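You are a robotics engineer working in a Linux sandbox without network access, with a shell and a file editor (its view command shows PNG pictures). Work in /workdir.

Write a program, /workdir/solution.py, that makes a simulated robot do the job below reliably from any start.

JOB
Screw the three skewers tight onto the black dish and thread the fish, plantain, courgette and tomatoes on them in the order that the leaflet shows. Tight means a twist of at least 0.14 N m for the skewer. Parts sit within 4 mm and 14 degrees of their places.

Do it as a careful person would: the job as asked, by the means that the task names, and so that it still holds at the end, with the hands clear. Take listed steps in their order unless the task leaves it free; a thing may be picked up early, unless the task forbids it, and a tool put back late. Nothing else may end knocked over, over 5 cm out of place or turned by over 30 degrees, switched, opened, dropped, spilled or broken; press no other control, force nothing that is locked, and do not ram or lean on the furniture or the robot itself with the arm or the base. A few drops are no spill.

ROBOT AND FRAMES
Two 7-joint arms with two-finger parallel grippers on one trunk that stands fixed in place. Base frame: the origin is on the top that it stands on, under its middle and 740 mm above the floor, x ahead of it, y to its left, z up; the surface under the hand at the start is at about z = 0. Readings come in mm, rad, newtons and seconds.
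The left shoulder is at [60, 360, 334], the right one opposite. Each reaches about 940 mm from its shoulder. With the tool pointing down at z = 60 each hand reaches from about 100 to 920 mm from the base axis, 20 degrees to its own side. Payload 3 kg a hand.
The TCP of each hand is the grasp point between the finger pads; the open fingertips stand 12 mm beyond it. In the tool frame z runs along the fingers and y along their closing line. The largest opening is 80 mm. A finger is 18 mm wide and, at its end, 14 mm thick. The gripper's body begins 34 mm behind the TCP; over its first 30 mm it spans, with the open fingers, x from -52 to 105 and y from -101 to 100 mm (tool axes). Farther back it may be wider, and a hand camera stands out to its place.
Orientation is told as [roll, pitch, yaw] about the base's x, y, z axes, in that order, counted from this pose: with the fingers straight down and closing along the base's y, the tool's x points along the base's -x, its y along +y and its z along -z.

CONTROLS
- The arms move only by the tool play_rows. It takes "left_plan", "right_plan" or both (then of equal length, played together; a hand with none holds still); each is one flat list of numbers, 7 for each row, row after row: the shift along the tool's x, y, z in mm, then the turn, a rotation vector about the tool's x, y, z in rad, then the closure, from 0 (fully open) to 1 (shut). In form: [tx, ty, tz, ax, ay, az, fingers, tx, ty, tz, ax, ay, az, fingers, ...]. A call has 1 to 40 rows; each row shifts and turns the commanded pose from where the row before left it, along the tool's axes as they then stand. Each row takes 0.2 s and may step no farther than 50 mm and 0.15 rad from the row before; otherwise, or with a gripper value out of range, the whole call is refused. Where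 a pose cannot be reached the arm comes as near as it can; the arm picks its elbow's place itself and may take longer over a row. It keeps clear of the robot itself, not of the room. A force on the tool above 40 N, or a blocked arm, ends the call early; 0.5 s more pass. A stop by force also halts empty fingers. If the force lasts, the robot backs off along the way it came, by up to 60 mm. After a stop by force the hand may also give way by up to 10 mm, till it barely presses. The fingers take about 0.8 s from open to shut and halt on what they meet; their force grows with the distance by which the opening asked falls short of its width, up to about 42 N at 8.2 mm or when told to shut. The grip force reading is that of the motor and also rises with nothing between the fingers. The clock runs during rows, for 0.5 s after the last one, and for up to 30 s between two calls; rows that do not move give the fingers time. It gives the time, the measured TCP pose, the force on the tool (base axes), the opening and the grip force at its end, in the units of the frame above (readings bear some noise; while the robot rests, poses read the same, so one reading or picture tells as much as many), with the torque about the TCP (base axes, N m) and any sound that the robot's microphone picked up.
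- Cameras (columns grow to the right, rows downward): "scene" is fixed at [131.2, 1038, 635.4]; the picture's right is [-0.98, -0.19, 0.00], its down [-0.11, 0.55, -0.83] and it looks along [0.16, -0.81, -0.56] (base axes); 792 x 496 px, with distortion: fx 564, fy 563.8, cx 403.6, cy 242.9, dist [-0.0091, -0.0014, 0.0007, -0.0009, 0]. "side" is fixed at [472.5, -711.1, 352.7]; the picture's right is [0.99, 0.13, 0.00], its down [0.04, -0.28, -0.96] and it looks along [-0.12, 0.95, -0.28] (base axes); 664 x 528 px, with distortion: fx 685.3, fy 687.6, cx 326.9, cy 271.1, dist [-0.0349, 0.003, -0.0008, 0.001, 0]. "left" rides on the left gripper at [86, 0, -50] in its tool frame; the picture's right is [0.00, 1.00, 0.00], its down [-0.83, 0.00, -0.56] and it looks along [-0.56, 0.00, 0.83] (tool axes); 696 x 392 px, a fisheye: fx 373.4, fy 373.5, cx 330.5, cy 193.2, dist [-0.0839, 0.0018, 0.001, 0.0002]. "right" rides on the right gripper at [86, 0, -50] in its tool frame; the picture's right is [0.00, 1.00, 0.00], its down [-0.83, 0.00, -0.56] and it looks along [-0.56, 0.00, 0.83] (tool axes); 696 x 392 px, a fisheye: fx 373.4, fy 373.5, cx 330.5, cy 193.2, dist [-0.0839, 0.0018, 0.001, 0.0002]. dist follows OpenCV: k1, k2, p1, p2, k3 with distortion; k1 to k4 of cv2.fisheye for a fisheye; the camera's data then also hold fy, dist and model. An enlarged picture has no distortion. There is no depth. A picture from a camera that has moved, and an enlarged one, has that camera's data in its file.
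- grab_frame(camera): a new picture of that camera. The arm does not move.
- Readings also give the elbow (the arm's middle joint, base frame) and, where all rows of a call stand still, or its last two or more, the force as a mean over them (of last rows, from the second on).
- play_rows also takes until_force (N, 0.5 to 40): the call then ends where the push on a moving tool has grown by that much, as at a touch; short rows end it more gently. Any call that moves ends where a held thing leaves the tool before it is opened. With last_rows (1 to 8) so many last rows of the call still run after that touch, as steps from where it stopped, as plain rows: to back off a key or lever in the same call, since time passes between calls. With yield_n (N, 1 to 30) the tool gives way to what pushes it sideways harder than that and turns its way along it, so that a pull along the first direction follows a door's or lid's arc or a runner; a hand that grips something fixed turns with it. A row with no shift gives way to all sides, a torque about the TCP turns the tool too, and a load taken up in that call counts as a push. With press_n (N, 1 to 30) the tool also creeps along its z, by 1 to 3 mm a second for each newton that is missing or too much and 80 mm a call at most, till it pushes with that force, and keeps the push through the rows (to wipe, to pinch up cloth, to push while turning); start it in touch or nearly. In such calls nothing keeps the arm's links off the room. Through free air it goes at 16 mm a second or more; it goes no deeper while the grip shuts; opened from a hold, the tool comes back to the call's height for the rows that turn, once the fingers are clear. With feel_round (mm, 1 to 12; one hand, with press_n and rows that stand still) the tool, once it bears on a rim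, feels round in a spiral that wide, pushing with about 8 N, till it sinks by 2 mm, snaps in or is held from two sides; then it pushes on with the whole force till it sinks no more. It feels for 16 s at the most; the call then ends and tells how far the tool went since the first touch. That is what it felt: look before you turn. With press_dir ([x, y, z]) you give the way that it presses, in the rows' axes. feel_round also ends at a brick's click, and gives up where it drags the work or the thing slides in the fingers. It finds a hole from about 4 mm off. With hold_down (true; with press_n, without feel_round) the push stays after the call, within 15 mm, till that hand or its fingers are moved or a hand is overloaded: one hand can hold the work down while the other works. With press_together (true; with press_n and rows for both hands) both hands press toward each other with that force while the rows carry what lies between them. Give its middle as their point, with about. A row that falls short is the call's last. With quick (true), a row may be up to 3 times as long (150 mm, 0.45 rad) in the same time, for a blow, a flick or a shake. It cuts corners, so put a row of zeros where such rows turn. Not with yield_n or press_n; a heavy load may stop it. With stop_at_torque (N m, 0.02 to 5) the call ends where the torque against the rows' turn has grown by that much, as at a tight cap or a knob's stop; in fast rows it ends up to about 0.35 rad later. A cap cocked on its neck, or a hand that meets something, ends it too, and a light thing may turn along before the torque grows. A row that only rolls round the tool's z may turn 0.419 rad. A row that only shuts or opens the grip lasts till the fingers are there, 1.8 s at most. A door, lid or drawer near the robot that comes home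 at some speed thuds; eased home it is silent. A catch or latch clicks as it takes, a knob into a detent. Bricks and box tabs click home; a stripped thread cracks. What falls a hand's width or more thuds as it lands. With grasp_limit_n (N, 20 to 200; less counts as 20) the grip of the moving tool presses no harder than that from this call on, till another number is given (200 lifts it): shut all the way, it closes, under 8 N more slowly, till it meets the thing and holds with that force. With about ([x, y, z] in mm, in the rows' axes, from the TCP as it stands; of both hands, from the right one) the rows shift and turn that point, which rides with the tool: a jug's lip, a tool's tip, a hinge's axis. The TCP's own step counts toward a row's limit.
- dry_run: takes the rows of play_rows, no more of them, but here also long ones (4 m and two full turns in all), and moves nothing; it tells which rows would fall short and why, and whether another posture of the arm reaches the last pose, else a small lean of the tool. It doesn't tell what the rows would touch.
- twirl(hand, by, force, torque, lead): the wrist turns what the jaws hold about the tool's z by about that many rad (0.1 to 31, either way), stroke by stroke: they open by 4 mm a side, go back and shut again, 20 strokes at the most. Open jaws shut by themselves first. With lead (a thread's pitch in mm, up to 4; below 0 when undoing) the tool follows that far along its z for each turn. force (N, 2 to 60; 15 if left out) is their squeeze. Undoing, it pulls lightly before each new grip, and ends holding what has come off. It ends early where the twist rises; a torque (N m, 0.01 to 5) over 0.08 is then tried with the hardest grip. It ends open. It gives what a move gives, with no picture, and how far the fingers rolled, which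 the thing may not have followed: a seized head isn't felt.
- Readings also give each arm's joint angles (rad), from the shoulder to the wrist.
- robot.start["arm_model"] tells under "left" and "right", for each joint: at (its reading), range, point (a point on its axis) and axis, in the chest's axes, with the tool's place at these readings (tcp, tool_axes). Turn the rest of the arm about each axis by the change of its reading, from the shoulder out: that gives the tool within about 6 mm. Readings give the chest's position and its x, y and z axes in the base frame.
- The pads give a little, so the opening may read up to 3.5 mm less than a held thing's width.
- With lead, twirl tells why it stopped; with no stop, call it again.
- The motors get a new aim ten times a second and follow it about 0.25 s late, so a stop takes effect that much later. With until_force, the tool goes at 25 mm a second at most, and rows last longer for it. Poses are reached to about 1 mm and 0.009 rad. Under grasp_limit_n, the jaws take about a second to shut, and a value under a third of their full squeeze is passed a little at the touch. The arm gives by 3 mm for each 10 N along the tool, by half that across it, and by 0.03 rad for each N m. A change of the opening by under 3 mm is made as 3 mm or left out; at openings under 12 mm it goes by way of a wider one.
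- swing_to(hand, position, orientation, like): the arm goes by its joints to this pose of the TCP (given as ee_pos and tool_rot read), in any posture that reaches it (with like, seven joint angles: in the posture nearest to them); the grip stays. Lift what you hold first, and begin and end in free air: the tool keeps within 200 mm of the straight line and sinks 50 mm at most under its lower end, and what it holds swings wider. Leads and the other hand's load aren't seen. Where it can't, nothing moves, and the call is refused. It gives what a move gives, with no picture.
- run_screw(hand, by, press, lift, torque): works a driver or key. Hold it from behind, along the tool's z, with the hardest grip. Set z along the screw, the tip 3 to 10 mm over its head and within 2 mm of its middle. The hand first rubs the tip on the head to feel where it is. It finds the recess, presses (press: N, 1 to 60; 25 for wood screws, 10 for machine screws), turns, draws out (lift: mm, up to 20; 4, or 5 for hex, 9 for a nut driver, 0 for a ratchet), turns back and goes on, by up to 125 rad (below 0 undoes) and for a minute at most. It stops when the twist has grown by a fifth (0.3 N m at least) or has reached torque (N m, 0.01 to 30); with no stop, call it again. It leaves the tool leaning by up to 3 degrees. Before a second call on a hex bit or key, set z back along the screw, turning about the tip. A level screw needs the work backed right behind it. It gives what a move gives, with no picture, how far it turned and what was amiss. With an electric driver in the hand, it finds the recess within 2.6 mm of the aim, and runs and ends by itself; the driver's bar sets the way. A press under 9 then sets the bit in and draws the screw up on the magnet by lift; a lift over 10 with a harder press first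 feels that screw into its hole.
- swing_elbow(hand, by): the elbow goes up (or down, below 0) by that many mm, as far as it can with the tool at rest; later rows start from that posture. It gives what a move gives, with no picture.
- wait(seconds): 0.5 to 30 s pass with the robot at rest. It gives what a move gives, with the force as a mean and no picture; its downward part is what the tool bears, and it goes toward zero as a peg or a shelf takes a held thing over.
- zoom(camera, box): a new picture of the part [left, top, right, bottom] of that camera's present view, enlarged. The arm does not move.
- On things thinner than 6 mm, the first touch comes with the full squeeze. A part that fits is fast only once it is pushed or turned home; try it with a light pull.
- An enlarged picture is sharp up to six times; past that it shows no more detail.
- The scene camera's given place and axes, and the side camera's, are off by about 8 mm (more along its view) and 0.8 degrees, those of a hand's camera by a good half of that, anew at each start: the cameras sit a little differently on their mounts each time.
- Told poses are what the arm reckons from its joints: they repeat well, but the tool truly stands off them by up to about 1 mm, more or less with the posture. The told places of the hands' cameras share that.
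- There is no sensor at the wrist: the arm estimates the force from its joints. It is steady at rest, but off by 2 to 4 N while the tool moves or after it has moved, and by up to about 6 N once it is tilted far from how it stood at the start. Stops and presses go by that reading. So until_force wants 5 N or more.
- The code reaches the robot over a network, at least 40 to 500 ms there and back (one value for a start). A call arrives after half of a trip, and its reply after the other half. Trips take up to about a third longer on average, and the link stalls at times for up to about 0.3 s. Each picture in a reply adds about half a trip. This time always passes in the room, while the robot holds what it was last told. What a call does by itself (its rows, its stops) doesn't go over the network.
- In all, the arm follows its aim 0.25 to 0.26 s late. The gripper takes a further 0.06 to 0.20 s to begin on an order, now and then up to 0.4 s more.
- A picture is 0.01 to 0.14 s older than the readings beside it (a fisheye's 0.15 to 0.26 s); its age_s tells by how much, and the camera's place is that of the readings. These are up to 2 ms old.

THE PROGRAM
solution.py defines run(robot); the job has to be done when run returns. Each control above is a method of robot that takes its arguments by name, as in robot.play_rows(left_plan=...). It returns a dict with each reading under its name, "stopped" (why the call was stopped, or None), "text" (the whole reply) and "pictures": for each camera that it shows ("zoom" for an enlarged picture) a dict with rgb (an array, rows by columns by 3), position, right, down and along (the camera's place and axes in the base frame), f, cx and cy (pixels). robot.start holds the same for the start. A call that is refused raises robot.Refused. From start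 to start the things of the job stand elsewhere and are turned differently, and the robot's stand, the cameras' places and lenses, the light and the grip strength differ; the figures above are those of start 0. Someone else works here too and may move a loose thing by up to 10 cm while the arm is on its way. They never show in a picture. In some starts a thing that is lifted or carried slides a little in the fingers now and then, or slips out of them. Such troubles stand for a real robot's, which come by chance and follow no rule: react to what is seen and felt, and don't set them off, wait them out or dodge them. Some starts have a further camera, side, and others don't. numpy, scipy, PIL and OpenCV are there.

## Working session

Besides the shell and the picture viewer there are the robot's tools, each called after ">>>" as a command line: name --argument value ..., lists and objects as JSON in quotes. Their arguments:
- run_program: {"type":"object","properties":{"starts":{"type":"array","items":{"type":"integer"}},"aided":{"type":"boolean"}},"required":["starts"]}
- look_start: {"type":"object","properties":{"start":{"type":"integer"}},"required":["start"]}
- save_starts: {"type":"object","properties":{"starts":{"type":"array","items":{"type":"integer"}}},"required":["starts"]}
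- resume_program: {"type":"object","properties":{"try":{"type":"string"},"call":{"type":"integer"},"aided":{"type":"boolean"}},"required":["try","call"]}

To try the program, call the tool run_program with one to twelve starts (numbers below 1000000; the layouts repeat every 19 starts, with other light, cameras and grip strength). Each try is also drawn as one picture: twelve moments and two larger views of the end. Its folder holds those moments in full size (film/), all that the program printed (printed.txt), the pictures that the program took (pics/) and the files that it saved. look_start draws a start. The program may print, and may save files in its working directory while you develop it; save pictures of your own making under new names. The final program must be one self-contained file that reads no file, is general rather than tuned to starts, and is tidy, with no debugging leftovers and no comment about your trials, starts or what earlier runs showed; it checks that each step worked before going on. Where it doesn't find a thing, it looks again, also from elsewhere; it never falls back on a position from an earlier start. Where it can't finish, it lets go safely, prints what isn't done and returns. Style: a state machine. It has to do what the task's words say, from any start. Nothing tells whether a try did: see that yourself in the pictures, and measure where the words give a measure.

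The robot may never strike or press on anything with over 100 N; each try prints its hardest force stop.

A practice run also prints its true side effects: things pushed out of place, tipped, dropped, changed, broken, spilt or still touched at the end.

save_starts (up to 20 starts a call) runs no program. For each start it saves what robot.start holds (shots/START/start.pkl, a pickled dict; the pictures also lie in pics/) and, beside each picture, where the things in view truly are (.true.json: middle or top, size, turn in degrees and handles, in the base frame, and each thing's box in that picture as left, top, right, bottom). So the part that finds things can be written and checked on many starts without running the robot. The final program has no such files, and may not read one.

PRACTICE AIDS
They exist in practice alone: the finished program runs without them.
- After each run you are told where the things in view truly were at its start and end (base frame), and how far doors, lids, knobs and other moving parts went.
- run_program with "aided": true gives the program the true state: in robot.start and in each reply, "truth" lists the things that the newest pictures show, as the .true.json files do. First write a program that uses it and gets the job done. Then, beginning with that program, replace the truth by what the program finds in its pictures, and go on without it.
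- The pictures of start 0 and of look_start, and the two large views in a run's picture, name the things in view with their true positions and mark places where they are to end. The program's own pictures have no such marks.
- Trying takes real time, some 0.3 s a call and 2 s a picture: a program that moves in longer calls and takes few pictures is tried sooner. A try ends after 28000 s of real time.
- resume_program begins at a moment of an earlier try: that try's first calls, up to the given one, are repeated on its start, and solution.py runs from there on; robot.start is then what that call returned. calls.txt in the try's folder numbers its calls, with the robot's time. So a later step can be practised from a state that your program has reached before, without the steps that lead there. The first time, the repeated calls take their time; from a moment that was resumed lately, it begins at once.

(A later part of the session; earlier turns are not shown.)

```bash
cd /workdir && sed -n 1,380p src/h_job.py
```

```text
from g_plan import *

# The leaflet's three skewers, from the one farthest from the dish's tab, each from the bottom up.
RECIPES = (
    (PLANTAIN, FISH, COURGETTE, TOMATO),
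    (COURGETTE, TOMATO, PLANTAIN, FISH),
    (FISH, COURGETTE, TOMATO, PLANTAIN),
)
MOST_TROUBLES = 14
NUT_GRIP = 32  # N; from 12 N on, the fingers slip round the nut only at a twist above 0.14 N m
THREAD_ANGLE = 19.6  # a little more than the thread's three turns
MOST_ASKEW = np.radians(9)
SURVEY_POSES = ((480, 403, 42), (480, 420, 12), (160, 420, 12), (160, 403, 42))  # y, x, lean
CALIBRATION_POSES = (  # yaw from the arm's own direction, lean, sideways shift
    (0, 34, 130),
    (0, 34, -130),
    (0, 5, 0),
    (90, 15, 0),
    (150, 5, 0),
    (-90, 15, 0),
    (-150, 5, 0),
    (60, 45, 0),
    (-60, 45, 0),
    (0, 55, 0),
    (0, 45, 70),
)


class Job:
    """The state machine. Each state does one step, checks it and gives the next state."""

    def __init__(self, robot):
        self.robot = robot
        self.arms = [Arm(robot, "left"), Arm(robot, "right")]
        for arm, other in (self.arms, self.arms[::-1]):
            arm.bounds = robot_bounds(other)
        self.scene = Scene(RECIPES)
        self.post = self.thing = self.held = self.grasp = self.descent = None
        self.goal, self.barred = np.zeros(3), []  # where the hand went last, and where it then struck something
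        self.lifted = False
        self.surveys = self.troubles = self.misses = 0

    def run(self, state):
        while state:
            try:
                state = state()
            except (Trouble, self.robot.Refused, np.linalg.LinAlgError, cv2.error) as trouble:
                print(f"{state.__name__}: {trouble}")
                self.troubles += 1
                if "passed its limit" in str(trouble):
                    self.barred.append(self.goal)
                    self.troubles += MOST_TROUBLES / 2
                state = self.recover if self.troubles < MOST_TROUBLES + 6 else self.report

    # Getting about

    def use(self, arm):
        """Makes this the working arm, with the other one out of its way."""
        for other in self.arms:
            if other is not arm:
                self.park(other)
        self.arm = arm

    def arm_near(self, point):
        return self.arms[int(point[1] < 0)]

    def park(self, arm):
        if not arm.parked:
            self.arm = arm
            if not any(self.go(*pose) for pose in arm.parking):
                raise Trouble(f"the {arm.side} arm has no way aside")
            arm.parked = True

    def go(self, p, R):
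        """Brings the working hand to a pose in free air; False where there is no way."""
        arm, boxes = self.arm, hand_boxes(80)
        goal = arm.joints.posture(p, R)
        if goal is None or any(np.linalg.norm(p - place) < 80 for place in self.barred):
            return False
        self.goal = p
        if self.held:
            load = self.held.balls()[:, :3]
            boxes = np.r_[boxes, [[load.min(axis=0) - 5, load.max(axis=0) + 5]]]
        arm.rise(cruise(self.held))
        for stops in routes(arm, self.scene.obstacles(self.held and self.thing), goal, boxes):
            if all(arm.swing(*arm.joints.forward(q)[:2], q) for q in stops[:-1]):
                return arm.swing(p, R, goal)
        return False

    def begin(self, descents):
        """Brings a hand to the top of the first of these descents that it can get to."""
        tried = []
        for descent in (descent for descent in descents if tried.count(descent.arm) < 8):
            arm = descent.arm
            self.use(arm)
            if not self.held:
                arm.open(descent.opening)
            if self.go(descent.top, descent.R) and arm.can_pass([descent.ready, descent.p]):
                self.descent = descent
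                return True
            tried.append(arm)
        return False

    def with_either_arm(self, descents, without):
        """The usable descents of the working arm, and then those of the other."""
        for arm in sorted(self.arms, key=lambda arm: arm is not self.arm):
            yield from usable(descents(arm), self.scene.obstacles(without))

    def lower(self, below=0.0, step=4, force=8):
        """Goes to the end of the descent, or so far below; gives by how much something stopped the hand."""
        descent = self.descent
        end = descent.p - below * UP
        stopped = self.arm.feel(end, descent.R, step, until_force=force)
        return np.linalg.norm(self.arm.pose()[0] - end) if stopped else 0.0

    def withdraw(self):
        """Goes back up the way that the hand came down."""
        arm, descent = self.arm, self.descent
        if descent and arm.aim[0][2] < descent.ready[2] - 2:
            way = unit(descent.ready - descent.p)
            arm.move(arm.aim[0] + way * (descent.ready[2] - arm.aim[0][2]) / way[2], arm.aim[1], 12)
        self.descent = None
        arm.rise(cruise(self.held))

    def release(self, opening):
        self.arm.open(opening)
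        self.held = None
        self.withdraw()

    def holds(self, held):
        """Whether the fingers have such a thing; a soft one may lie between them with next to no force."""
        arm, breadth = self.arm, held.breadth()
        if held.kind in SOFT and arm.read("gripper_force") < 0.8 and arm.read("opening") < breadth + 3.3:
            view, (p, R) = arm.picture(), arm.pose()
            return view.masks[held.kind.seed][view.circle(p + R @ held.centre, 17)].mean() > 0.08
        return arm.read("gripper_force") > 0.7 and 0.7 * breadth - 1 < arm.read("opening") < breadth + 7

    def held_pose(self):
        p, R = self.arm.pose()
        return p + R @ self.held.centre, R @ self.held.axes

    def look(self, target, earlier, wish=None):
        """A wide view of the target, along another sight than the earlier ones."""
        for p, R in look_poses(self.arm, around(self.scene.obstacles(), target, 250), target, earlier, wish):
            if self.go(p, R):
                earlier.append(R @ CAMERA_SIGHT)
                return self.arm.picture()
        raise Trouble("there is no place to look from")

    def check_dish(self, view):
        """Measures the dish anew; False where it is not as it was, and had to be looked for."""
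        scene, swell = self.scene, self.arm.swell
        hiding = [post.balls(scene.dish) for post in scene.posts]
        if self.held:
            hiding.append(Thing(self.held.kind, *self.held_pose()).balls())
        dish, quality = scene.dish.refitted([view.without(hiding)], swell, 10)
        if quality > 0.4 and dish.near(scene.dish):
            scene.dish = dish
            return True
        self.withdraw()
        self.troubles += 0.5
        sights, views = [], []
        for _ in range(4):
            views.append(self.look(dish.stud(1, 15), sights))
            dish, quality = (scene.find_dish(views, swell) or dish).refitted(views, swell, 10)
            if quality > 0.5 and len(views) > 1:
                scene.dish = dish
                return False
        raise Trouble("the dish is not to be seen")

    # States: getting to know the table

    def start(self):
        """Lifts the hands and draws them back from the wall."""
        for arm in self.arms:
            p, R = arm.aim
            arm.feel(np.array([min(p[0], 520), p[1], max(p[2], 400)]), R, 35)
        return self.survey

    def survey(self):
        """Maps the table and lists the things on it, from somewhere else each time."""
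        if self.troubles >= MOST_TROUBLES:
            return self.finish
        scene, views = self.scene, {}
        aside = (0, 1, -1)[self.surveys % 3]
        self.surveys += 1
        self.thing = None
        for arm in sorted(self.arms, key=lambda arm: arm is not self.arm):
            self.use(arm)
            arm.open(80)
            arm.table = arm.table if arm.mount.any() else None
            poses = [([x, arm.outward * y + 90 * aside, 430.0], np.radians(lean)) for y, x, lean in SURVEY_POSES]
            views[arm] = [arm.picture() for p, lean in poses if self.go(np.array(p), hand_axes(0.3 * aside, lean))]
        every = [view for some in views.values() for view in some]
        scene.map_table(every)
        dish = scene.find_dish(every)
        if dish is None:
            raise Trouble("the dish is not to be seen")
        if all(arm.mount.any() for arm in self.arms) and not dish.near(scene.dish):
            self.use(self.arm_near(dish.stud(1, 0)))
            self.check_dish(self.look(scene.dish.stud(1, 15), []))
        else:
            scene.dish = dish
        for arm in sorted(self.arms, key=lambda arm: arm is not self.arm):
            if not arm.mount.any():
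                self.calibrate(arm, views[arm])
        scene.map_table(every)
        scene.find_things(every)
        return self.choose

    def calibrate(self, arm, surveyed):
        """Measures how a hand's camera sits on its mount, from the dish's outline in many views."""
        self.use(arm)
        dish, views = self.scene.dish, []
        target = dish.stud(1, 15)
        ahead = np.arctan2(*(target - arm.joints.shoulder)[1::-1])
        for yaw, lean, shift in CALIBRATION_POSES:
            R = hand_axes(ahead + np.radians(yaw), np.radians(lean))
            if len(views) < 6 and self.go(viewpoint(target, R, shift), R):
                views.append(arm.picture())
        near = [view for view in surveyed if np.linalg.norm((view.eye - target)[:2]) < 330]
        outlines = dish.outlines(views + near, 28)

        def misfit(x):
            for outline in outlines:
                outline.view.place(x[3:9])
            return np.concatenate([Dish(*x[:3]).misfit(outline, x[9]) for outline in outlines])

        if len(outlines) < 4:
            raise Trouble("too few views show the dish")
        spread = [10, 10, 0.1, 3, 3, 3, 0.005, 0.005, 0.005, 0.3]
        either_way = [np.r_[dish.numbers + [0, 0, half_turn], np.zeros(6), -0.6] for half_turn in (0, np.pi)]
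        x = max((fit(misfit, start, spread) for start in either_way), key=lambda x: agreement(misfit(x)))
        if agreement(misfit(x)) < 0.55:
            raise Trouble("the views of the dish do not agree")
        self.scene.dish, arm.mount, arm.swell = Dish(*x[:3]), x[3:9], x[9]
        for view in surveyed:
            view.place(arm.mount)

    def choose(self):
        """Picks the next step: first the skewers, then the food layer by layer."""
        posts = self.scene.posts
        layer = min(post.threaded for post in posts)
        self.thing, self.lifted, self.misses = None, False, 0
        self.post = self.next_post()
        if layer == len(RECIPES[0]) or self.troubles >= MOST_TROUBLES:
            return self.finish
        if not any(post.has_skewer for post in posts):
            for thing in filter(self.cornered, self.scene.loose):
                self.use(self.arm_near(thing.centre))
                return self.move_aside(thing)
        if self.post is None:
            wanted = [(post, post.recipe[layer]) for post in posts if post.threaded == layer]
        elif self.post.has_skewer:
            return self.tighten if self.post.screwed else self.screw
        else:
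            wanted = [(self.post, SKEWER)]
        things = [(post, thing) for post, kind in wanted for thing in self.scene.loose if thing.kind is kind]
        if not things:
            print(f"choose: no loose {wanted[0][1].name} is to be seen")
            self.troubles += 1
            return self.doubt(*wanted[0])
        arm, self.post, self.thing = min(((arm, *pair) for arm in self.arms for pair in things), key=self.effort)
        self.use(arm)
        return self.locate

    def cornered(self, thing):
        """Whether the finished skewers would bar the way to a piece that has not been tried yet."""
        scene = self.scene
        studs = [scene.dish.stud(post.index, 0) for post in scene.posts]
        if thing.kind is SKEWER or thing.failures or distance.cdist(studs, [thing.centre]).min() > 230:
            return False
        obstacles = np.vstack([scene.furniture, scene.dish.balls(), *(column(*stud[:2], 145, 21) for stud in studs)])
        piece = Thing(thing.kind, [*thing.centre[:2], scene.ground(thing.centre) + thing.kind.height / 2], np.eye(3))
        return not any(any(usable(grasps(arm, piece), obstacles)) for arm in self.arms)

    def move_aside(self, thing):
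        self.post, self.thing = None, thing
        thing.failures += 0.5
        return self.locate

    def doubt(self, post, kind):
        """Has a post inspected for a thing that may or may not be on it."""
        self.post, self.thing = post, Thing(kind, self.scene.dish.stud(post.index, NUT_TOP))
        self.scene.loose.append(self.thing)
        self.use(self.arm_near(self.thing.centre))
        return self.inspect

    def next_post(self):
        """The post to work on, in an order that leaves a way to every nut; if it can be, the middle one first."""
        posts = [post for post in self.scene.posts if not post.tight]
        posts.sort(key=lambda post: (not post.has_skewer, post.index != 1))
        if len(posts) > 1 and not posts[0].has_skewer:
            for order in itertools.permutations(posts):
                if all(self.nut_in_reach(post, order[:i]) for i, post in enumerate(order)):
                    return order[0]
        return posts[0] if posts else None

    def nut_in_reach(self, post, standing):
        dish = self.scene.dish
        skewers = [Thing(SKEWER, dish.stud(other.index, NUT_TOP)).balls() for other in standing]
        obstacles = np.vstack([self.scene.obstacles(post), *skewers])
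        return any(any(usable(nut_grasps(arm, dish, post), obstacles)) for arm in self.arms)

    def effort(self, option):
        arm, post, thing = option
        places = np.array([thing.centre, self.scene.dish.stud(post.index, 0)])
        reach = np.linalg.norm((places - arm.joints.shoulder)[:, :2], axis=1)
        strain = np.maximum(350 - reach, 0) / 150 + np.maximum(reach - 620, 0) / 60
        in_the_way = np.linalg.norm(thing.centre - self.scene.dish.stud(1, 0)) < 140
        return strain.sum() + 0.5 * (arm is not self.arm) + thing.failures - 2 * in_the_way

    # States: fetching a thing

    def locate(self):
        if self.troubles >= MOST_TROUBLES:
            return self.finish
        self.measure(self.thing)
        return self.pick

    def measure(self, thing):
        """Finds a loose thing's pose by looking at it from two or more sides."""
        glimpses, sights, wish = [], [], None
        self.arm.open(80)
        for _ in range(6):
            wide, before = self.look(thing.centre, sights, wish), thing.centre
            place = self.scene.follow(wide).get(thing, thing.centre)
            if thing.centre is not before:
                glimpses = []
            glimpse = self.scene.glimpse(self.arm.enlarged(wide, place, 45), thing, place, 12)
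            glimpses += [glimpse] * int(glimpse.found)
            if len(sights) > len(glimpses) + 2:
                break
            if len(glimpses) < 2:
                continue
            centre, axes, quality = self.scene.resting_pose(glimpses)
            if quality < 0.55:
                glimpses = glimpses[-1:]
                continue
            turned = skin_sides([g.view for g in glimpses], centre, axes) if thing.kind is FISH else [axes]
            thing.centre, thing.axes = centre, turned[0]
            if len(turned) == 1 or len(glimpses) > 3:
                return
            wish = unit(sum(-axes[:, 1] * [1, 1, 0] for axes in turned[:2]) + 0.01 * turned[0][:, 1] * [-1, -1, 0])
        self.scene.unconfirmed.append(thing)
        raise Trouble(f"the {thing.kind.name} is not where it was")

    def to_post(self, arm, held):
        """The usable descents that bring a held thing onto its post; one that is only moved aside has no post."""
        descents = deliveries(arm, held, self.scene.dish, self.post) if self.post else []
        return usable(descents, self.scene.obstacles(self.post, self.thing))

    def to_table(self, arm, held, poses):
        """Those that put it on the bare table in one of these poses."""
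        obstacles = self.scene.obstacles(self.thing)
        for spot in free_spots(self.scene, obstacles):
            yield from usable(set_downs(arm, held, spot, poses), obstacles)

    def to_stand(self, arm, held):
        """Those that stand it upright, so that it can be taken anew."""
        return self.to_table(arm, held, upright(held))

    def to_room(self, arm, held):
        """Those that put it down as it lay, but with room for a hand that leans enough to stand it up."""
        obstacles = self.scene.obstacles(self.thing)
        for descent in self.to_table(arm, held, [(self.thing.axes, 0)]):
            laid = Thing(held.kind, descent.p + descent.R @ held.centre, descent.R @ held.axes)
            if any(usable((grasp for grasp in grasps(arm, laid) if grasp.held.axes[2, 2] < -0.68), obstacles)):
                yield descent

    def good_grasps(self):
        """The usable grasps from which the thing can be brought to its post, then those that lead to a new grip."""
        obstacles, verdicts = self.scene.obstacles(self.thing), {}
        arms = sorted(self.arms, key=lambda arm: arm is not self.arm)
        onward = (self.to_post, self.to_stand, self.to_room)
        for manner, goals in ((grasps, onward), (fingertip_grasps, onward[1:])):
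            passes = {arm: list(itertools.tee(usable(manner(arm, self.thing), obstacles), 3)) for arm in arms}
            for ways, arm in itertools.product(goals, arms):
                for grasp in passes[arm].pop():
```

```bash
cd /workdir && sed -n 380,720p src/h_job.py
```

```text
                for grasp in passes[arm].pop():
                    held = grasp.held
                    shape = held.axes if held.kind is FISH else held.axes[:, 2]
                    key = ways, arm, tuple(shape.round(1).ravel()), held.centre.round(-1).sum()
                    if key not in verdicts:
                        verdicts[key] = any(ways(arm, held))
                    if verdicts[key]:
                        yield grasp

    def pick(self):
        """Takes the thing, after a last look from close by."""
        thing = self.thing
        if not self.begin(self.good_grasps()):
            return self.make_room
        arm, grasp = self.arm, self.descent
        arm.move(grasp.ready, grasp.R)
        centre, quality = thing.centre, 1.0
        if thing.kind is not SKEWER or thing.axes[2, 2] > 0.999:
            glimpse = self.scene.glimpse(arm.picture(), thing, thing.centre, 9)
            centre, _, quality = adjusted([glimpse], thing.centre, thing.axes, 3 * np.eye(3)[:2])
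        if quality < 0.4 or np.linalg.norm(centre - thing.centre) > 4:
            self.withdraw()
            thing.failures += 0.5
            self.troubles += 0.25
            return self.locate
        shift = (centre - thing.centre) / 2
        thing.centre, grasp.p = thing.centre + shift, grasp.p + shift
        if self.lower(step=5) > 3:
            return self.miss
        arm.grip(grasp.held)
        if not self.holds(grasp.held):
            return self.miss
        if thing.kind is SKEWER and not thing.lies() and self.scene.boards[0].covers(thing.centre):
            self.scene.pegs.append(balls([*thing.centre[:2], PEG_TOP - 4], 4))
        self.grasp, self.held, self.lifted = grasp, grasp.held, True
        self.held.centre += (grasp.p - arm.pose()[0]) @ grasp.R * [1, 0, 1]
        self.withdraw()
        return self.carry

    def miss(self):
        """Backs off from a grasp that failed, so as to try another."""
        print(f"pick: the fingers did not get the {self.thing.kind.name}")
        self.thing.missed.append(self.descent.R[:, 1])
        self.thing.failures += 0.5
        self.troubles += 0.5
        self.release(self.descent.opening)
        return self.locate

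    def make_room(self):
        """Where the hand has no way to a thing or a post: measures the things round it, then moves one aside."""
        goal = self.thing or self.post
        near = self.scene.neighbours(goal.balls() if self.thing else goal.balls(self.scene.dish))
        unmeasured = [thing for thing in near if thing.axes is None]
        for thing in unmeasured:
            self.measure(thing)
        if unmeasured:
            return self.pick if self.thing else self.choose
        print(f"make_room: there is no way to the {self.thing.kind.name if self.thing else 'skewer'}")
        goal.failures += 3
        self.troubles += 0.5
        if not near or goal.failures < 6:
            return self.choose
        return self.move_aside(min(near, key=lambda thing: thing.failures))

    def carry(self):
        """Brings the held thing over its post, or sets it down where this grip will not do."""
        self.check_hold()
        return self.align if self.begin(self.to_post(self.arm, self.held)) else self.set_down

    def check_hold(self):
        if not self.holds(self.held):
            raise Trouble(f"the {self.held.kind.name} has slipped out of the fingers")

    def slide(self):
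        """How far the held piece shows to have slid in the fingers, across the camera's sight."""
        wide, (centre, axes), R = self.arm.picture(), self.held_pose(), self.arm.pose()[1]
        across = unit(np.cross(centre - wide.eye, R[:, 1]))
        found = adjusted([Glimpse(wide, self.held.kind, centre, 14)], centre, axes, [4 * across, R[:, 1]])[0]
        return (found - centre) @ across

    def find_nut(self, wide):
        """Measures where the held skewer's nut hangs; its rod may have slid down or turned in the fingers."""
        (centre, axes), (p, R), held = self.held_pose(), self.arm.pose(), self.held
        glimpse = Glimpse(self.arm.enlarged(wide, centre, 45), SKEWER, centre, 18)
        aside = [4 * np.cross(R[:, 1], axes[:, 2]), R[:, 1]]
        found, _, quality = adjusted([glimpse], centre, axes, [*aside, 4 * axes[:, 2]])
        if (centre - found) @ axes[:, 2] < 3:
            found, _, quality = adjusted([glimpse], centre, axes, aside)
        if quality > 0.6:
            found = (found - p) @ R
            angle = np.arctan2(*found[::2]) - np.arctan2(*held.centre[::2])
            held.centre, held.axes = found, turn("y", angle * (abs(angle) > 0.045)) @ held.axes

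    def align(self):
        """Measures the dish and the held thing, and brings the two into line."""
        arm = self.arm
        for _ in range(4):
            wide = arm.picture()
            self.check_hold()
            if not self.check_dish(wide):
                return self.carry
            self.scene.follow(wide, self.thing)
            if self.held.kind is SKEWER:
                self.find_nut(wide)
            p, R = arm.aim
            options = deliveries(arm, self.held, self.scene.dish, self.post)
            descent = max(options, key=lambda option: np.trace(option.R @ R.T), default=None)
            if descent is None or not descent.possible(self.scene.obstacles(self.post, self.thing)):
                self.withdraw()
                self.troubles += 0.5
                return self.carry
            self.descent = descent
            if np.linalg.norm((descent.ready - p)[:2]) > 15:
                arm.rise(descent.top[2])
                arm.move(descent.top, descent.R)
            arm.move(descent.ready, descent.R, 25)
            if np.linalg.norm(descent.ready - p) < 5:
                return self.seat if self.held.kind is SKEWER else self.thread
        raise Trouble(f"the {self.held.kind.name} does not come into line")

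    def set_down(self):
        """Puts the held thing on the table or, failing that, back where it was taken."""
        self.withdraw()
        self.check_hold()
        if not any(self.begin(ways(self.arm, self.held)) for ways in (self.to_stand, self.to_room)):
            self.thing.missed.append(self.grasp.R[:, 1])
            self.thing.failures += 1
            if not self.begin([self.grasp]):
                raise Trouble(f"there is no room for the {self.held.kind.name}")
        descent = self.descent
        self.arm.move(descent.ready, descent.R)
        headroom = lowest(descent.p, descent.R, hand_boxes(descent.opening)) - 1.5
        self.lower(below=min(headroom, 8 if self.held.kind is SKEWER else 2), step=2, force=6)
        if "blocked" in (self.arm.reading["stopped"] or ""):
            self.scene.bare &= np.linalg.norm(FLOOR - descent.p[:2], axis=2) > 60
            raise Trouble("the arm is blocked short of the table")
        self.thing.centre, self.thing.axes = self.held_pose()[0], None
        self.troubles += 0.25
        self.release(descent.opening + 10)
        return self.choose

    # States: fitting a thing

    def seat(self):
        """Sets the skewer's nut over the stud."""
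        arm, highest = self.arm, NUT_TOP + 8
        self.lower(below=1, step=2, force=6)
        if self.held_pose()[0][2] > highest:
            felt = arm.feel(*arm.aim, press_n=6, feel_round=4, press_dir=(-UP @ arm.aim[1]).tolist())
            highest += 6 * ("held from two sides" in (felt or ""))
        self.check_hold()
        if self.held_pose()[0][2] > highest:
            raise Trouble("the nut does not go over the stud")
        self.scene.put_on(self.post, self.thing)
        self.held = self.thing = None
        if arm.aim[1][2, 2] > -0.998:
            self.release(40)
        return self.screw

    def screw(self):
        """Spins the skewer down its thread till it stops."""
        if not self.descent:
            if not self.reach_post(rod_grasps):
                return self.make_room
            if not 2.5 < self.arm.shut(200) < 12:
                raise Trouble("the fingers did not get the skewer")
        left, stopped = THREAD_ANGLE, None
        while left > 1 and not stopped:
            rolled, stopped = self.arm.twirl(left)
            left -= max(rolled, 3)
        if stopped and not ("too hard" in stopped or "twist" in stopped):
            raise Trouble(stopped)
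        self.post.screwed = True
        self.release(26)
        return self.tighten

    def reach_post(self, ways):
        """Brings open fingers round the post's skewer or its top piece; False where there is no way."""
        scene, post = self.scene, self.post
        if not self.begin(self.with_either_arm(lambda arm: ways(arm, scene.dish, post), self.thing or post)):
            return False
        arm, descent, before = self.arm, self.descent, scene.dish.stud(post.index, 0)
        if not self.check_dish(arm.picture()):
            return self.reach_post(ways)
        shift = scene.dish.stud(post.index, 0) - before
        descent.p = descent.p + shift
        arm.move(descent.top + shift, descent.R)
        if self.lower(step=6) > 3:
            raise Trouble("something stopped the hand short of the skewer")
        return True

    def tighten(self):
        """Turns the nut, stroke by stroke, till its teeth show that it stands while the firm grip slips round it."""
        if not self.reach_post(nut_grasps):
            return self.make_room
        arm, post, teeth = self.arm, self.post, []
        (p, R), nut = arm.aim, self.scene.dish.stud(post.index, NUT_TOP)
        for stroke in range(7):
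            if not 18 < arm.shut(NUT_GRIP) < 31 or arm.read("gripper_force") < 12:
                raise Trouble("the fingers did not get the nut")
            arm.move(p, self.descent.turned, 20)
            arm.open(34)
            arm.move(p, R)
            if stroke:
                teeth.append(knurl(arm.enlarged(arm.picture(), nut, 22), nut))
            post.tight = len(teeth) > 1 and np.cos(teeth[-1] - teeth[-2]).mean() > 0.4
            if post.tight:
                break
        self.withdraw()
        post.screwed = post.tight
        self.troubles += 2 * (not post.tight)
        return self.choose

    def mouth(self):
        """The place of the lower end of the held piece's hole."""
        centre, axes = self.held_pose()
        return centre - self.held.kind.height / 2 * axes[:, 2]

    def thread(self):
        """Lowers the piece over the skewer's tip, feeling round for its hole if need be, and lets it slide down."""
        arm, kind, R = self.arm, self.held.kind, self.descent.R
        above = self.scene.dish.stud(self.post.index, TIP + 8)
        aside = [3.5 * turn("z", np.radians(way)) @ np.cross(UP, R[:, 1]) for way in (0, 180, 60, 240, 120, 300)]
        before = self.slide() if kind is TOMATO else 0.0
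        for offset in [0 * UP, *aside]:
            for _ in range(3):
                shift = above + offset - self.mouth()
                if np.linalg.norm(shift) > 0.7:
                    arm.nudge(shift)
            start = arm.aim[0]
            stopped = arm.feel(start - 19 * UP, R, 1.2, until_force=6)
            if self.mouth()[2] < TIP - 4:
                break
            arm.rise(start[2])
        else:
            print(f"thread: the {kind.name} does not go over the tip")
            return self.set_down
        self.check_hold()
        if kind is TOMATO and abs(self.slide() - before) > 2.5:
            print("thread: the tip has pushed the tomato aside")
            return self.set_down
        if not stopped:
            arm.feel(np.r_[start[:2], self.descent.p[2]], R, 3, until_force=6)
        self.release(self.descent.opening)
        return self.inspect

    def inspect(self):
        """Looks whether the thing has come to rest where it belongs."""
        post, kind, dish = self.post, self.thing.kind, self.scene.dish
        height = NUT_TOP + 3 if kind is SKEWER else post.level(post.threaded) + kind.height / 2
        place, sights = dish.stud(post.index, height), []
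        wide = self.arm.picture()
        for looks in range(3):
            if looks or not wide.sample(wide.open, place + ring(16, 0)).all():
                wide = self.look(place, sights)
            close = self.arm.enlarged(wide, place, 45)
            post.askew = askew(close, kind, place, dish.axes) if kind.corners else 0.0
            glimpse = self.scene.glimpse(close, self.thing, place, 14)
            centre, _, quality = adjusted([glimpse], place, turn("z", post.askew) @ dish.axes, np.diag([1, 1, 8]))
            if quality > (0.5 if kind is SKEWER else 0.3) and np.linalg.norm(centre - place) < 8:
                if kind is FISH:
                    post.askew += self.find_skin(close, np.r_[centre[:2], height])
                if abs(post.askew) > MOST_ASKEW and self.misses < 6:
                    return self.straighten
                post.crooked += [kind.name] * int(abs(post.askew) > np.radians(14))
                self.scene.put_on(post, self.thing)
                return self.choose
        print(f"inspect: the {kind.name} is not on its post")
        self.troubles += 0.25
        return self.survey

    def find_skin(self, view, centre):
        """The angle from the side on which the threaded fish should have its skin to the side that has it."""
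        views, sights = [view], [unit(centre - view.eye)]
        for angle in np.radians([0, 90, -90, 180]):
            axes = turn("z", self.post.askew + angle) @ self.scene.dish.axes
            showing = sum(skin_showing(view, centre, axes) for view in views)
            for _ in range(2):
                if -0.1 < showing < 0.03:
                    views.append(self.arm.enlarged(self.look(centre, sights, -axes[:, 1]), centre, 45))
                    showing += skin_showing(views[-1], centre, axes)
            if showing > -0.05:
                return angle
        return 0.0

    def straighten(self):
        """Turns a piece on its skewer till it faces as the leaflet shows."""
        self.misses += 1
        if self.reach_post(top_piece_grasps):
            arm, (p, R), axis = self.arm, self.arm.aim, self.scene.dish.stud(self.post.index, 0)
            arm.grip(self.descent.held)
            arm.move(axis + self.descent.turned @ R.T @ (p - axis), self.descent.turned, 12)
            arm.open(self.descent.opening)
            arm.move(p, R)
            self.withdraw()
        return self.inspect

    # States: mishaps and the end

    def recover(self):
        """Backs off, and goes on with what the hand still holds or else takes stock."""
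        arm = self.arm
        arm.call("wait", seconds=0.5)
        if self.thing:
            self.thing.failures += 1
        if self.held and self.holds(self.held):
            self.withdraw()
            self.misses += 1
            return self.carry if self.misses % 3 and self.troubles < MOST_TROUBLES else self.set_down
        self.release(max(arm.read("opening") + 8 * (self.held is not None or arm.read("gripper_force") > 1), 30))
        post, lifted, self.lifted = self.post, self.lifted, False
        if post and post.has_skewer and not post.tight:
            post.has_skewer = post.screwed = False
            return self.doubt(post, SKEWER)
        return self.inspect if lifted and self.thing and post else self.survey

    def finish(self):
        for arm in sorted(self.arms, key=lambda arm: arm is not self.arm):
            self.park(arm)
        return self.report

    def report(self):
        for post in self.scene.posts:
            missing = [kind.name for kind in post.recipe[post.threaded :]]
            if not post.tight:
                print(f"Not done: skewer {post.index + 1} is not screwed tight.")
            if missing:
                print(f"Not done: skewer {post.index + 1} lacks {', '.join(missing)}.")
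            for name in post.crooked:
                print(f"Not done: the {name} on skewer {post.index + 1} is not turned as the leaflet shows.")


def run(robot):
    job = Job(robot)
    job.run(job.start)
```

```bash
cd /workdir && cat src/e_arm.py src/d_things.py
```

```text
from d_things import *

CAMERA = np.array([86.0, 0.0, -50.0])
CAMERA_SIGHT = unit([-0.56, 0.0, 0.83])
HAND_BOXES = [
    [(-21, -102, -46), (21, 102, -34)],  # palm
    [(-32, -103, -155), (32, 103, -44)],  # body, and the knob above it
    [(-53, -45, -95), (-28, 45, -48)],  # box behind the body
    [(69, -14, -73), (106, 14, -34)],  # camera
    [(25, -6, -98), (75, 6, -60)],  # camera stalk
    [(-52, -52, -275), (52, 52, -105)],  # wrist
]
CORNERS = np.array(list(itertools.product((0, 1), repeat=3)))
PARKING_PLACES = ((190, 830, 400.0), (150, 740, 430.0), (260, 740, 430.0))


class Trouble(Exception):
    """A step did not go as it should."""


def finger_boxes(opening):
    """The low and high corners of the fingers' parts, in the tool's frame."""
    inner = opening / 2
    one = np.array([[(-9.5, inner, -12), (9.5, inner + 14.5, 12)], [(-11, inner, -34), (11, inner + 27, -8)]])
    return np.r_[one, np.sort(one * [1, -1, 1], axis=1)]


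def hand_boxes(opening):
    return np.r_[finger_boxes(opening), HAND_BOXES]


def corners(boxes):
    return boxes[:, :1] + CORNERS * (boxes[:, 1:] - boxes[:, :1])


class Arm:
    """One arm with its gripper and camera."""

    def __init__(self, robot, side):
        self.robot, self.side = robot, side
        self.outward = 1 if side == "left" else -1
        self.joints = Kinematics(robot.start["arm_model"][side], np.array(robot.start["chest position"]))
        aside = hand_axes(self.outward * 1.3, 0.2)
        self.parking = [(np.multiply(p, [1, self.outward, 1]), aside) for p in PARKING_PLACES]
        self.bounds = None
        self.reading = robot.start
        self.aim = self.pose()
        self.closure = 0.0
        self.settled = False
        self.parked = False
        self.mount = np.zeros(6)
        self.swell = 0.0
        self.table = None

    def read(self, name):
        return np.array(self.reading[f"{self.side}_{name}"], float)

    def pose(self):
        return self.read("ee_pos"), Rotation.from_euler("xyz", self.read("tool_rot")).as_matrix() @ TOOL_DOWN

    def call(self, control, **arguments):
        """Runs a control of the robot, and tells why it was stopped, if it was."""
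        self.reading = getattr(self.robot, control)(**arguments)
        self.settled = control == "wait"
        if "leant on" in self.reading["text"]:
            print(f"Warning: the {self.side} arm has touched something.")
        if self.reading["stopped"] or control == "twirl" or "press_n" in arguments:
            self.aim = self.pose()
        return self.reading["stopped"]

    def plan(self, rows):
        return {f"{self.side}_plan": [float(x) for row in rows for x in (*row, self.closure)]}

    def rows_to(self, p, R, step):
        start, axes = self.aim
        turning = rotvec(axes.T @ R)
        count = min(40, int(max(np.linalg.norm(p - start), np.linalg.norm(turning) * 250) / step) + 1)
        stages = [axes @ from_rotvec(turning * i / count) for i in range(count)]
        return [np.r_[(p - start) @ stage, turning] / count for stage in stages]

    def can_pass(self, places):
        """Whether the robot reckons that the hand, turned as it is, gets to these places in turn."""
        p, R = self.aim
        rows = [np.r_[step @ R, 0, 0, 0] for step in np.diff([p, *places], axis=0)]
        return "every row is in reach" in self.robot.dry_run(**self.plan(rows))["text"]

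    def feel(self, p, R, step=3, **options):
        """Goes straight toward a pose, and tells why it stopped short, if it did."""
        plan = self.plan(self.rows_to(p, R, step))
        self.aim = np.array(p, float), R
        return self.call("play_rows", **plan, **options)

    def move(self, p, R, step=35):
        stopped = self.feel(p, R, step)
        if stopped or np.linalg.norm(self.pose()[0] - p) > 6:
            self.aim = self.pose()
            raise Trouble(stopped or "the arm fell short of its aim")

    def nudge(self, shift):
        """Shifts the hand from where it truly stands."""
        self.aim = self.pose()[0], self.aim[1]
        self.move(self.aim[0] + shift, self.aim[1], 10)

    def rise(self, height, step=35):
        p, R = self.aim
        if p[2] < height - 1:
            self.move(np.r_[p[:2], height], R, step)

    def swing(self, p, R, posture):
        """Goes by the joints to a pose; False where the robot knows no way there."""
        orientation = Rotation.from_matrix(R @ TOOL_DOWN).as_euler("xyz")
        try:
            stopped = self.call(
                "swing_to", hand=self.side, position=p.tolist(), orientation=orientation.tolist(), like=posture.tolist()
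            )
        except self.robot.Refused:
            return False
        self.parked = False
        if stopped:
            raise Trouble(stopped)
        self.aim = p, R
        return True

    def open(self, opening):
        if abs(self.closure - (1 - opening / 80)) > 0.01:
            self.closure = 1 - opening / 80
            self.call("play_rows", **self.plan(np.zeros((1, 6))))

    def shut(self, force):
        """Grips, and gives the opening that is left."""
        self.closure = 1.0
        self.call("play_rows", **self.plan(np.zeros((3, 6))), grasp_limit_n=force)
        return float(self.read("opening"))

    def ease_shut(self, widest, narrowest):
        """Closes a little farther each time, till the fingers just press; a large step would squeeze with 20 N."""
        opening = widest
        for _ in range(32):
            self.closure = 1 - opening / 80
            rows = [0, 0, 0, 0, 0, 0, self.closure - 0.06, 0, 0, 0, 0, 0, 0, self.closure]
            self.call("play_rows", **{f"{self.side}_plan": rows}, grasp_limit_n=200)
            force = self.read("gripper_force")
            if 1.2 < force < 9 or opening < narrowest:
                return
            opening += 0.5 if force > 9 else -0.35
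        self.open(widest + 5)

    def grip(self, held):
        """Shuts the fingers on a thing, no harder than its kind bears."""
        if held.kind in SOFT:
            self.ease_shut(held.breadth() + 1.4, min(held.breadth(), np.ptp(held.kind.body[:, 1])) - 3)
        else:
            self.shut(200 if held.kind is SKEWER else 20)

    def twirl(self, angle):
        """Spins what the fingers hold; gives how far they rolled, and why they stopped, if they did."""
        stopped = self.call("twirl", hand=self.side, by=angle, force=30, torque=0.2, lead=1.0)
        self.closure = 1 - float(self.read("opening")) / 80
        return float(re.search(r"fingers rolled: (-?[\d.]+)", self.reading["text"])[1]), stopped

    def picture(self):
        if not self.settled:
            self.call("wait", seconds=0.5)
        picture = self.robot.grab_frame(camera=self.side)["pictures"][self.side]
        if self.table is None:
            self.table = table_colour(View(picture, self.pose()[1], self.mount, np.ones(3)))
        return self.view(picture)

    def enlarged(self, wide, point, radius):
        """A close view round a point that the present wide view shows."""
        height, width = wide.rgb.shape[:2]
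        middle = np.clip(wide.pixels(point)[0], 12, [width - 12, height - 12])
        half = max(radius * wide.scale(point), 20)
        extent = np.minimum(half, np.minimum(middle, [width, height] - middle))
        box = [int(x) for x in (*(middle - extent), *(middle + extent))]
        close = self.view(self.robot.zoom(camera=self.side, box=box)["pictures"]["zoom"])
        close.wide = wide
        return close

    def view(self, picture):
        p, R = self.pose()
        view = View(picture, R, self.mount, self.table)
        padded = finger_boxes(self.read("opening")) + [[-3], [3]]
        view.open = ~np.any([view.cover(p + box @ R.T) for box in corners(padded)], axis=0)
        return view
from c_view import *


def ring(radius, z):
    return np.column_stack([radius * np.cos(AROUND), radius * np.sin(AROUND), np.full(len(AROUND), z)])


def barrel(*levels):
    """A body that is the same upside down, from (radius, z) of its upper half."""
    return np.vstack([ring(radius, side * z) for radius, z in levels for side in (1, -1)])


class Kind:
    """A sort of food. Its hole runs along its own z; skin or a corner marks its own -y."""

    def __init__(self, name, height, body, seed, face=None, corners=0):
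        self.name, self.height, self.body = name, height, body
        self.seed, self.face, self.corners = seed, face, corners
        self.reach = np.linalg.norm(body, axis=1).max()


SQUARE = 18.35 - 1.73 * np.cos(4 * AROUND) + 0.2 * np.cos(8 * AROUND)
PENTAGON = 19.6 + 0.65 * np.cos(5 * (AROUND + np.pi / 2))
BALL = [(15.9 * np.cos(a), 17.0 * np.sin(a)) for a in np.linspace(0.07, 0.965, 7)]
FISH = Kind("fish", 25, barrel((SQUARE, 11), (SQUARE - 0.8, 12.5)), "pink", corners=4)
PLANTAIN = Kind("plantain", 21, barrel((PENTAGON, 9.5), (PENTAGON - 1, 10.5)), "orange or peel", PENTAGON - 1.2, 5)
COURGETTE = Kind("courgette", 17, barrel((20.9, 7.5), (20, 8.5)), "pale or rind", 19.8)
TOMATO = Kind("tomato", 28, barrel(*BALL), "tomato")
SKEWER = Kind("skewer", 0, ring(12, -1), "grey")  # seen by the top of its nut
KINDS = (FISH, PLANTAIN, COURGETTE, TOMATO)
NUT_HEIGHT = 18.5
TEETH = 18  # round a nut
SOFT = (FISH, TOMATO)  # the jaws' least firm grip, of 20 N, would dent these
DIMMEST = {FISH: 0.3, SKEWER: 0.6}  # of its brightest part: these two have nearly the black dish's hue


def fit(misfit, start, spread, widths=(4, 3, 2, 1.5, 1, 0.7, 0.7, 0.7)):
    """The numbers, within about their spread of the start, that leave the least misfit."""
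    start, spread = np.array(start, float), np.array(spread, float)
    x = start.copy()
    for width in widths:
        errors = misfit(x)
        J = np.column_stack([misfit(x + step) - errors for step in np.diag(spread * 0.02)]) / 0.02
        weighted = J.T / (1 + (errors / width) ** 2) / width**2
        pull = weighted @ errors + (x - start) / spread
        x -= spread * np.linalg.solve(weighted @ J + np.eye(len(x)), pull)
    return x


def agreement(errors):
    """From 0 to 1: the share of the errors that are well under a millimetre."""
    return np.mean(1 / (1 + (errors / 0.8) ** 2))


def disc(size):
    size = int(size) // 2 * 2 + 1
    return cv2.getStructuringElement(cv2.MORPH_ELLIPSE, (size, size))


def patches(mask, thinnest):
    """The labels, areas and middles of a mask's patches, without what is thinner than given."""
    mask = cv2.morphologyEx(mask.astype(np.uint8), cv2.MORPH_OPEN, disc(max(thinnest, 3)))
    _, labels, stats, middles = cv2.connectedComponentsWithStats(mask)
    return labels, stats[1:, cv2.CC_STAT_AREA], middles[1:]


def seeds(view, kind):
    """The mask that gives away a kind in a wide view. Grey that borders on flesh is a fish's skin, not a nut."""
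    mask = view.masks[kind.seed] & view.open
    if kind not in (FISH, SKEWER):
        return mask
    flesh, wood = (patches(view.masks[name], size)[0] > 0 for name, size in (("pink", 3), ("orange", 11)))
    flesh = ndimage.binary_dilation(flesh, iterations=2) & ~cv2.dilate(np.uint8(wood), disc(25)).astype(bool)
    labels, areas, _ = patches(view.masks["grey"] & view.open, 3)
    rims = ndimage.grey_dilation(labels, 3) * (labels == 0)
    bordering = ndimage.mean(flesh, rims, 1 + np.arange(len(areas))) > 0.2
    small = areas < 2000 * view.scale(view.eye * [1, 1, 0]) ** 2
    skin = ndimage.binary_dilation(np.isin(labels, 1 + np.flatnonzero(bordering & (small | (kind is SKEWER)))))
    return mask | skin if kind is FISH else mask & ~skin


def lumps(patch, scale, kind):
    """The middles of the things of this kind that a patch can be, where up to three may touch."""
    thinnest = {SKEWER: 8, TOMATO: 5}.get(kind, 12)
    labels, areas, _ = patches(patch if kind is SKEWER else ndimage.binary_fill_holes(patch), thinnest * scale)
    for label, area in enumerate(areas / scale**2, 1):
        pixels = np.float32(np.argwhere(labels == label)[:, ::-1])
        for count in (n for n in (1, 2, 3) if (190 if n == 1 else 1.3 * kind.reach**2) < area / n < 5 * kind.reach**2):
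            rounds = cv2.TERM_CRITERIA_MAX_ITER, 20, 0
            _, nearest, middles = cv2.kmeans(pixels, count, None, rounds, 3, cv2.KMEANS_PP_CENTERS)
            if np.linalg.norm(pixels - middles[nearest[:, 0]], axis=1).max() < (kind.reach + 7) * scale:
                yield from middles
                break


class Glimpse:
    """What one view shows of a piece: its outline, its cut face and its hole."""

    def __init__(self, view, kind, near, within=9):
        self.view, self.kind, self.sight = view, kind, unit(near - view.eye)
        scale = view.scale(near)
        inside = view.circle(near, kind.reach + within) & view.open
        trusted = cv2.erode(inside.astype(np.uint8), disc(5)) > 0
        backdrop = view.masks["fish"] & ~view.masks["pink"] & inside & ~trusted
        if kind is FISH and backdrop.sum() > 0.1 * (inside & ~trusted).sum():  # paper, or the dish, is nearly as pink
            inside &= view.red > (np.median(view.red[backdrop]) + np.percentile(view.red[inside], 85)) / 2
        if kind in DIMMEST and inside.any():
            light = view.rgb[..., 0] * (view.masks[kind.name] & inside)
            inside &= light > DIMMEST[kind] * np.percentile(light[inside], 95)
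        seed = patches(view.masks[kind.seed] & inside, 2.5 * scale)[0] > 0
        labels = patches(view.masks[kind.name] & inside, 1.5 * scale)[0]
        patch = solid(np.isin(labels, labels[seed & (labels > 0)]), 7 * scale)
        self.outline = Outline(view, patch, trusted)
        self.found = patch.sum() > (120 if kind is SKEWER else 250) * scale**2 and len(self.outline.pixels) > 40
        self.face = self.hole = None
        if not self.found:
            return
        face = patches(seed & view.masks["cut face"], 2.5 * scale)[0] > 0
        if kind in (FISH, TOMATO):
            self.hole = self.find_hole(patch, scale)
        elif kind.face is not None and face.sum() > 300 * scale**2:
            self.face = Outline(view, solid(face, 7 * scale), trusted)

    def find_hole(self, patch, scale):
        red = cv2.GaussianBlur(self.view.rgb[..., 0].astype(np.float32), (0, 0), 0.6 * scale)
        lid = cv2.morphologyEx(red * patch, cv2.MORPH_CLOSE, np.ones((int(11 * scale) // 2 * 2 + 1,) * 2))
        depth = (1 - red / (lid + 1)) * cv2.erode(patch.astype(np.uint8), disc(3 * scale))
        if depth.max() < 0.4:
            return None
        labels = ndimage.label(depth > 0.7 * depth.max())[0]
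        pixel = ndimage.center_of_mass(labels == labels.flat[depth.argmax()])[::-1]
        return self.view.axes @ self.view.local_rays(pixel)[0]

    def misfit(self, centre, axes):
        kind, sight = self.kind, self.view.eye - centre
        errors = [self.outline.misfit(kind.body @ axes.T + centre)]
        side = 1 if sight @ axes[:, 2] > 0 else -1
        if self.face:
            errors.append(self.face.misfit(ring(kind.face, side * kind.height / 2) @ axes.T + centre))
        if self.hole is not None:
            mouth = side * (kind.height / 2 - 3) * axes[:, 2]
            errors.append(np.repeat(np.cross(mouth - sight, self.hole) * 0.4, 12))
        return np.concatenate(errors)


def crossing(lines):
    """The point nearest to some lines, each given by a point and a direction."""
    across = [np.eye(3) - np.outer(way, way) for _, way in lines]
    return np.linalg.solve(sum(across), sum(a @ point for a, (point, _) in zip(across, lines)))


def adjusted(glimpses, centre, axes, shifts, turns=()):
    """The pose that fits best, and how well, given the ways in which it may be shifted and turned and how far."""
    if not all(glimpse.found for glimpse in glimpses):
        return centre, axes, 0.0
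    ways = np.array([np.r_[shift, 0, 0, 0] for shift in shifts] + [np.r_[0, 0, 0, way] for way in turns])

    def pose(x):
        change = x @ ways
        return centre + change[:3], from_rotvec(change[3:]) @ axes

    def misfit(x):
        return np.concatenate([glimpse.misfit(*pose(x)) for glimpse in glimpses])

    x = fit(misfit, np.zeros(len(ways)), np.ones(len(ways)))
    return *pose(x), agreement(misfit(x))


def fit_piece(glimpses):
    """A piece's centre and axes from two or more glimpses, and how well they agree."""
    kind = glimpses[0].kind
    middle = crossing([(g.view.eye, g.view.axes @ g.outline.facing[:, 2]) for g in glimpses])
    spins = np.arange(4) * np.pi / 2 / kind.corners if kind.corners else [0]
    tilts = [(0, 0)] + [(tilt, way) for tilt in (0.45, 1.0, np.pi / 2) for way in AROUND[::4]]
    trials = [turn("z", way) @ turn("y", tilt) @ turn("z", spin) for tilt, way in tilts for spin in spins]
    trials.sort(key=lambda axes: sum(np.log1p((g.misfit(middle, axes) / 2) ** 2).sum() for g in glimpses))
    fits = [adjusted(glimpses, middle, axes, 5 * np.eye(3), 0.3 * np.eye(3)) for axes in trials[:4]]
    centre, axes, quality = max(fits, key=lambda found: found[2])
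    return centre, axes if axes[2, 2] > 0 else axes @ turn("y", np.pi), quality


def rod_showing(view, nuts, ways):
    """For each guess of a nut's middle and its rod's way: how much of the rod shows as a thin grey stripe."""
    points = nuts[:, None] + ways[:, None] * np.linspace(24, 128, 14)[:, None]
    aside = np.cross(ways, nuts - view.eye)
    aside = 5.5 * aside[:, None] / np.linalg.norm(aside, axis=1)[:, None, None]
    colours = np.log(cv2.GaussianBlur(view.rgb.astype(np.float32), (0, 0), 1) + 10) * view.open[..., None]
    left, middle, right = (
        cv2.remap(colours, np.float32(view.pixels(points + side * aside)).reshape(len(nuts), -1, 2), None, 1)
        for side in (-1, 0, 1)
    )
    stripe = np.clip(((middle - left) * (middle - right)).sum(axis=2), 0, None) ** 0.5
    metal = view.sample(view.masks["metal"], points).reshape(stripe.shape)
    return (np.tanh(stripe / 0.3) * (0.3 + 0.7 * metal)).mean(axis=1)


def fit_tilted(views, nut):
    """The pose of a skewer that leans or lies with its nut near a point, and how well its rod shows there."""
    random = np.random.default_rng(0)
    guesses = np.c_[random.normal(nut, 2, (30000, 3)), random.uniform([-np.pi, -0.35], [np.pi, 1.5], (30000, 2))]
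    for _ in range(7):
        yaw, pitch = guesses[:, 3:].T
        ways = np.column_stack([np.cos(yaw) * np.cos(pitch), np.sin(yaw) * np.cos(pitch), np.sin(pitch)])
        showing = np.array([rod_showing(view, guesses[:, :3], ways) for view in views])
        best = np.argsort(((guesses[:, :3] - nut) ** 2).sum(axis=1) / 800 - showing.mean(axis=0))[:20]
        found, quality = guesses[best[0]], showing[:, best[0]].min()
        guesses = np.repeat(guesses[best], 60, axis=0) + random.normal(0, [0.6, 0.6, 0.6, 0.008, 0.012], (1200, 5))
    axes = turn("z", found[3]) @ turn("y", np.pi / 2 - found[4])
    return found[:3] + NUT_HEIGHT / 2 * axes[:, 2], axes, quality


def fit_skewer(glimpses):
    """The pose of a skewer that stands, leans or lies, and how well the glimpses agree."""
    nut = crossing([(g.view.eye, g.sight) for g in glimpses])
    tilted = fit_tilted([g.view.wide for g in glimpses], nut - 6 * UP)  # a nut shows its lit upper side
    if tilted[2] > 0.55 and tilted[1][2, 2] < np.cos(np.radians(7)):
        return tilted
    return adjusted(glimpses, nut, np.eye(3), 5 * np.eye(3))


def skin_showing(view, centre, axes):
    """Above 0 where a view shows a fish chunk's -y side as skin, below 0 as flesh; the squarer on, the more."""
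    side = centre + [(x, -16.8, z) for x in np.linspace(-9, 9, 7) for z in np.linspace(-7, 7, 5)] @ axes.T
    facing = -axes[:, 1] @ unit(view.eye - side.mean(axis=0))
    shown, flesh = view.sample(view.open, side), view.sample(view.masks["flesh"], side)
    return max(facing - 0.08, 0) * np.mean(shown * (0.3 - flesh))


def skin_sides(views, centre, axes):
    """A fish chunk's axes, turned in each way that may bring its skin to its own -y, the likeliest first."""
    options = [axes @ turn("z", angle) for angle in AROUND[::10]]
    showing = np.array([sum(skin_showing(view, centre, turned) for view in views) for turned in options])
    first, *others = np.argsort(-showing, kind="stable")
    return [options[first]] + [options[i] for i in others if showing[first] < 0.03 and showing[i] > -0.03]


def askew(view, kind, centre, axes):
    """By how much a piece with corners is turned from these axes, going by the straight edges of its upper face."""
    half = 180 // kind.corners
    side = kind.body[:, 1].max() + np.arange(-5, 2.6, 0.5)[:, None] + 1j * np.linspace(-8, 8, 17)
    flat = np.exp(1j * np.radians(np.arange(360) + 90 - half))[:, None, None] * side
    points = centre + np.stack([flat.real, flat.imag, np.full(flat.shape, kind.height / 2)], axis=-1) @ axes.T
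    colours = np.log(cv2.GaussianBlur(view.rgb.astype(np.float32), (0, 0), 0.4 * view.scale(centre)) + 15)
    samples = cv2.remap(colours, np.float32(view.pixels(points)).reshape(360, -1, 2), None, cv2.INTER_LINEAR)
    steps = np.linalg.norm(np.diff(samples.reshape(*flat.shape, 3), axis=1), axis=3)
    edges = np.sqrt(steps).mean(axis=2).max(axis=1)
    return np.radians(edges.reshape(kind.corners, -1).sum(axis=0).argmax() - half)


def knurl(view, near):
    """The phases of a nut's teeth, in each sixth of some circles round its rim."""
    centre = adjusted([Glimpse(view, SKEWER, near)], near, np.eye(3), 2 * np.eye(3)[:2])[0]
    angles = np.linspace(0, 2 * np.pi, 10 * TEETH, endpoint=False)
    rim = np.column_stack([np.cos(angles), np.sin(angles), 0 * angles])
    u, v = view.pixels([centre - UP + radius * rim for radius in np.linspace(11, 12.6, 9)]).T
    light = ndimage.map_coordinates(view.rgb[..., 1].astype(float), [v, u], order=1).reshape(9, -1)
    return np.angle((light * np.exp(1j * TEETH * angles)).reshape(9, 6, -1).sum(axis=2))
```

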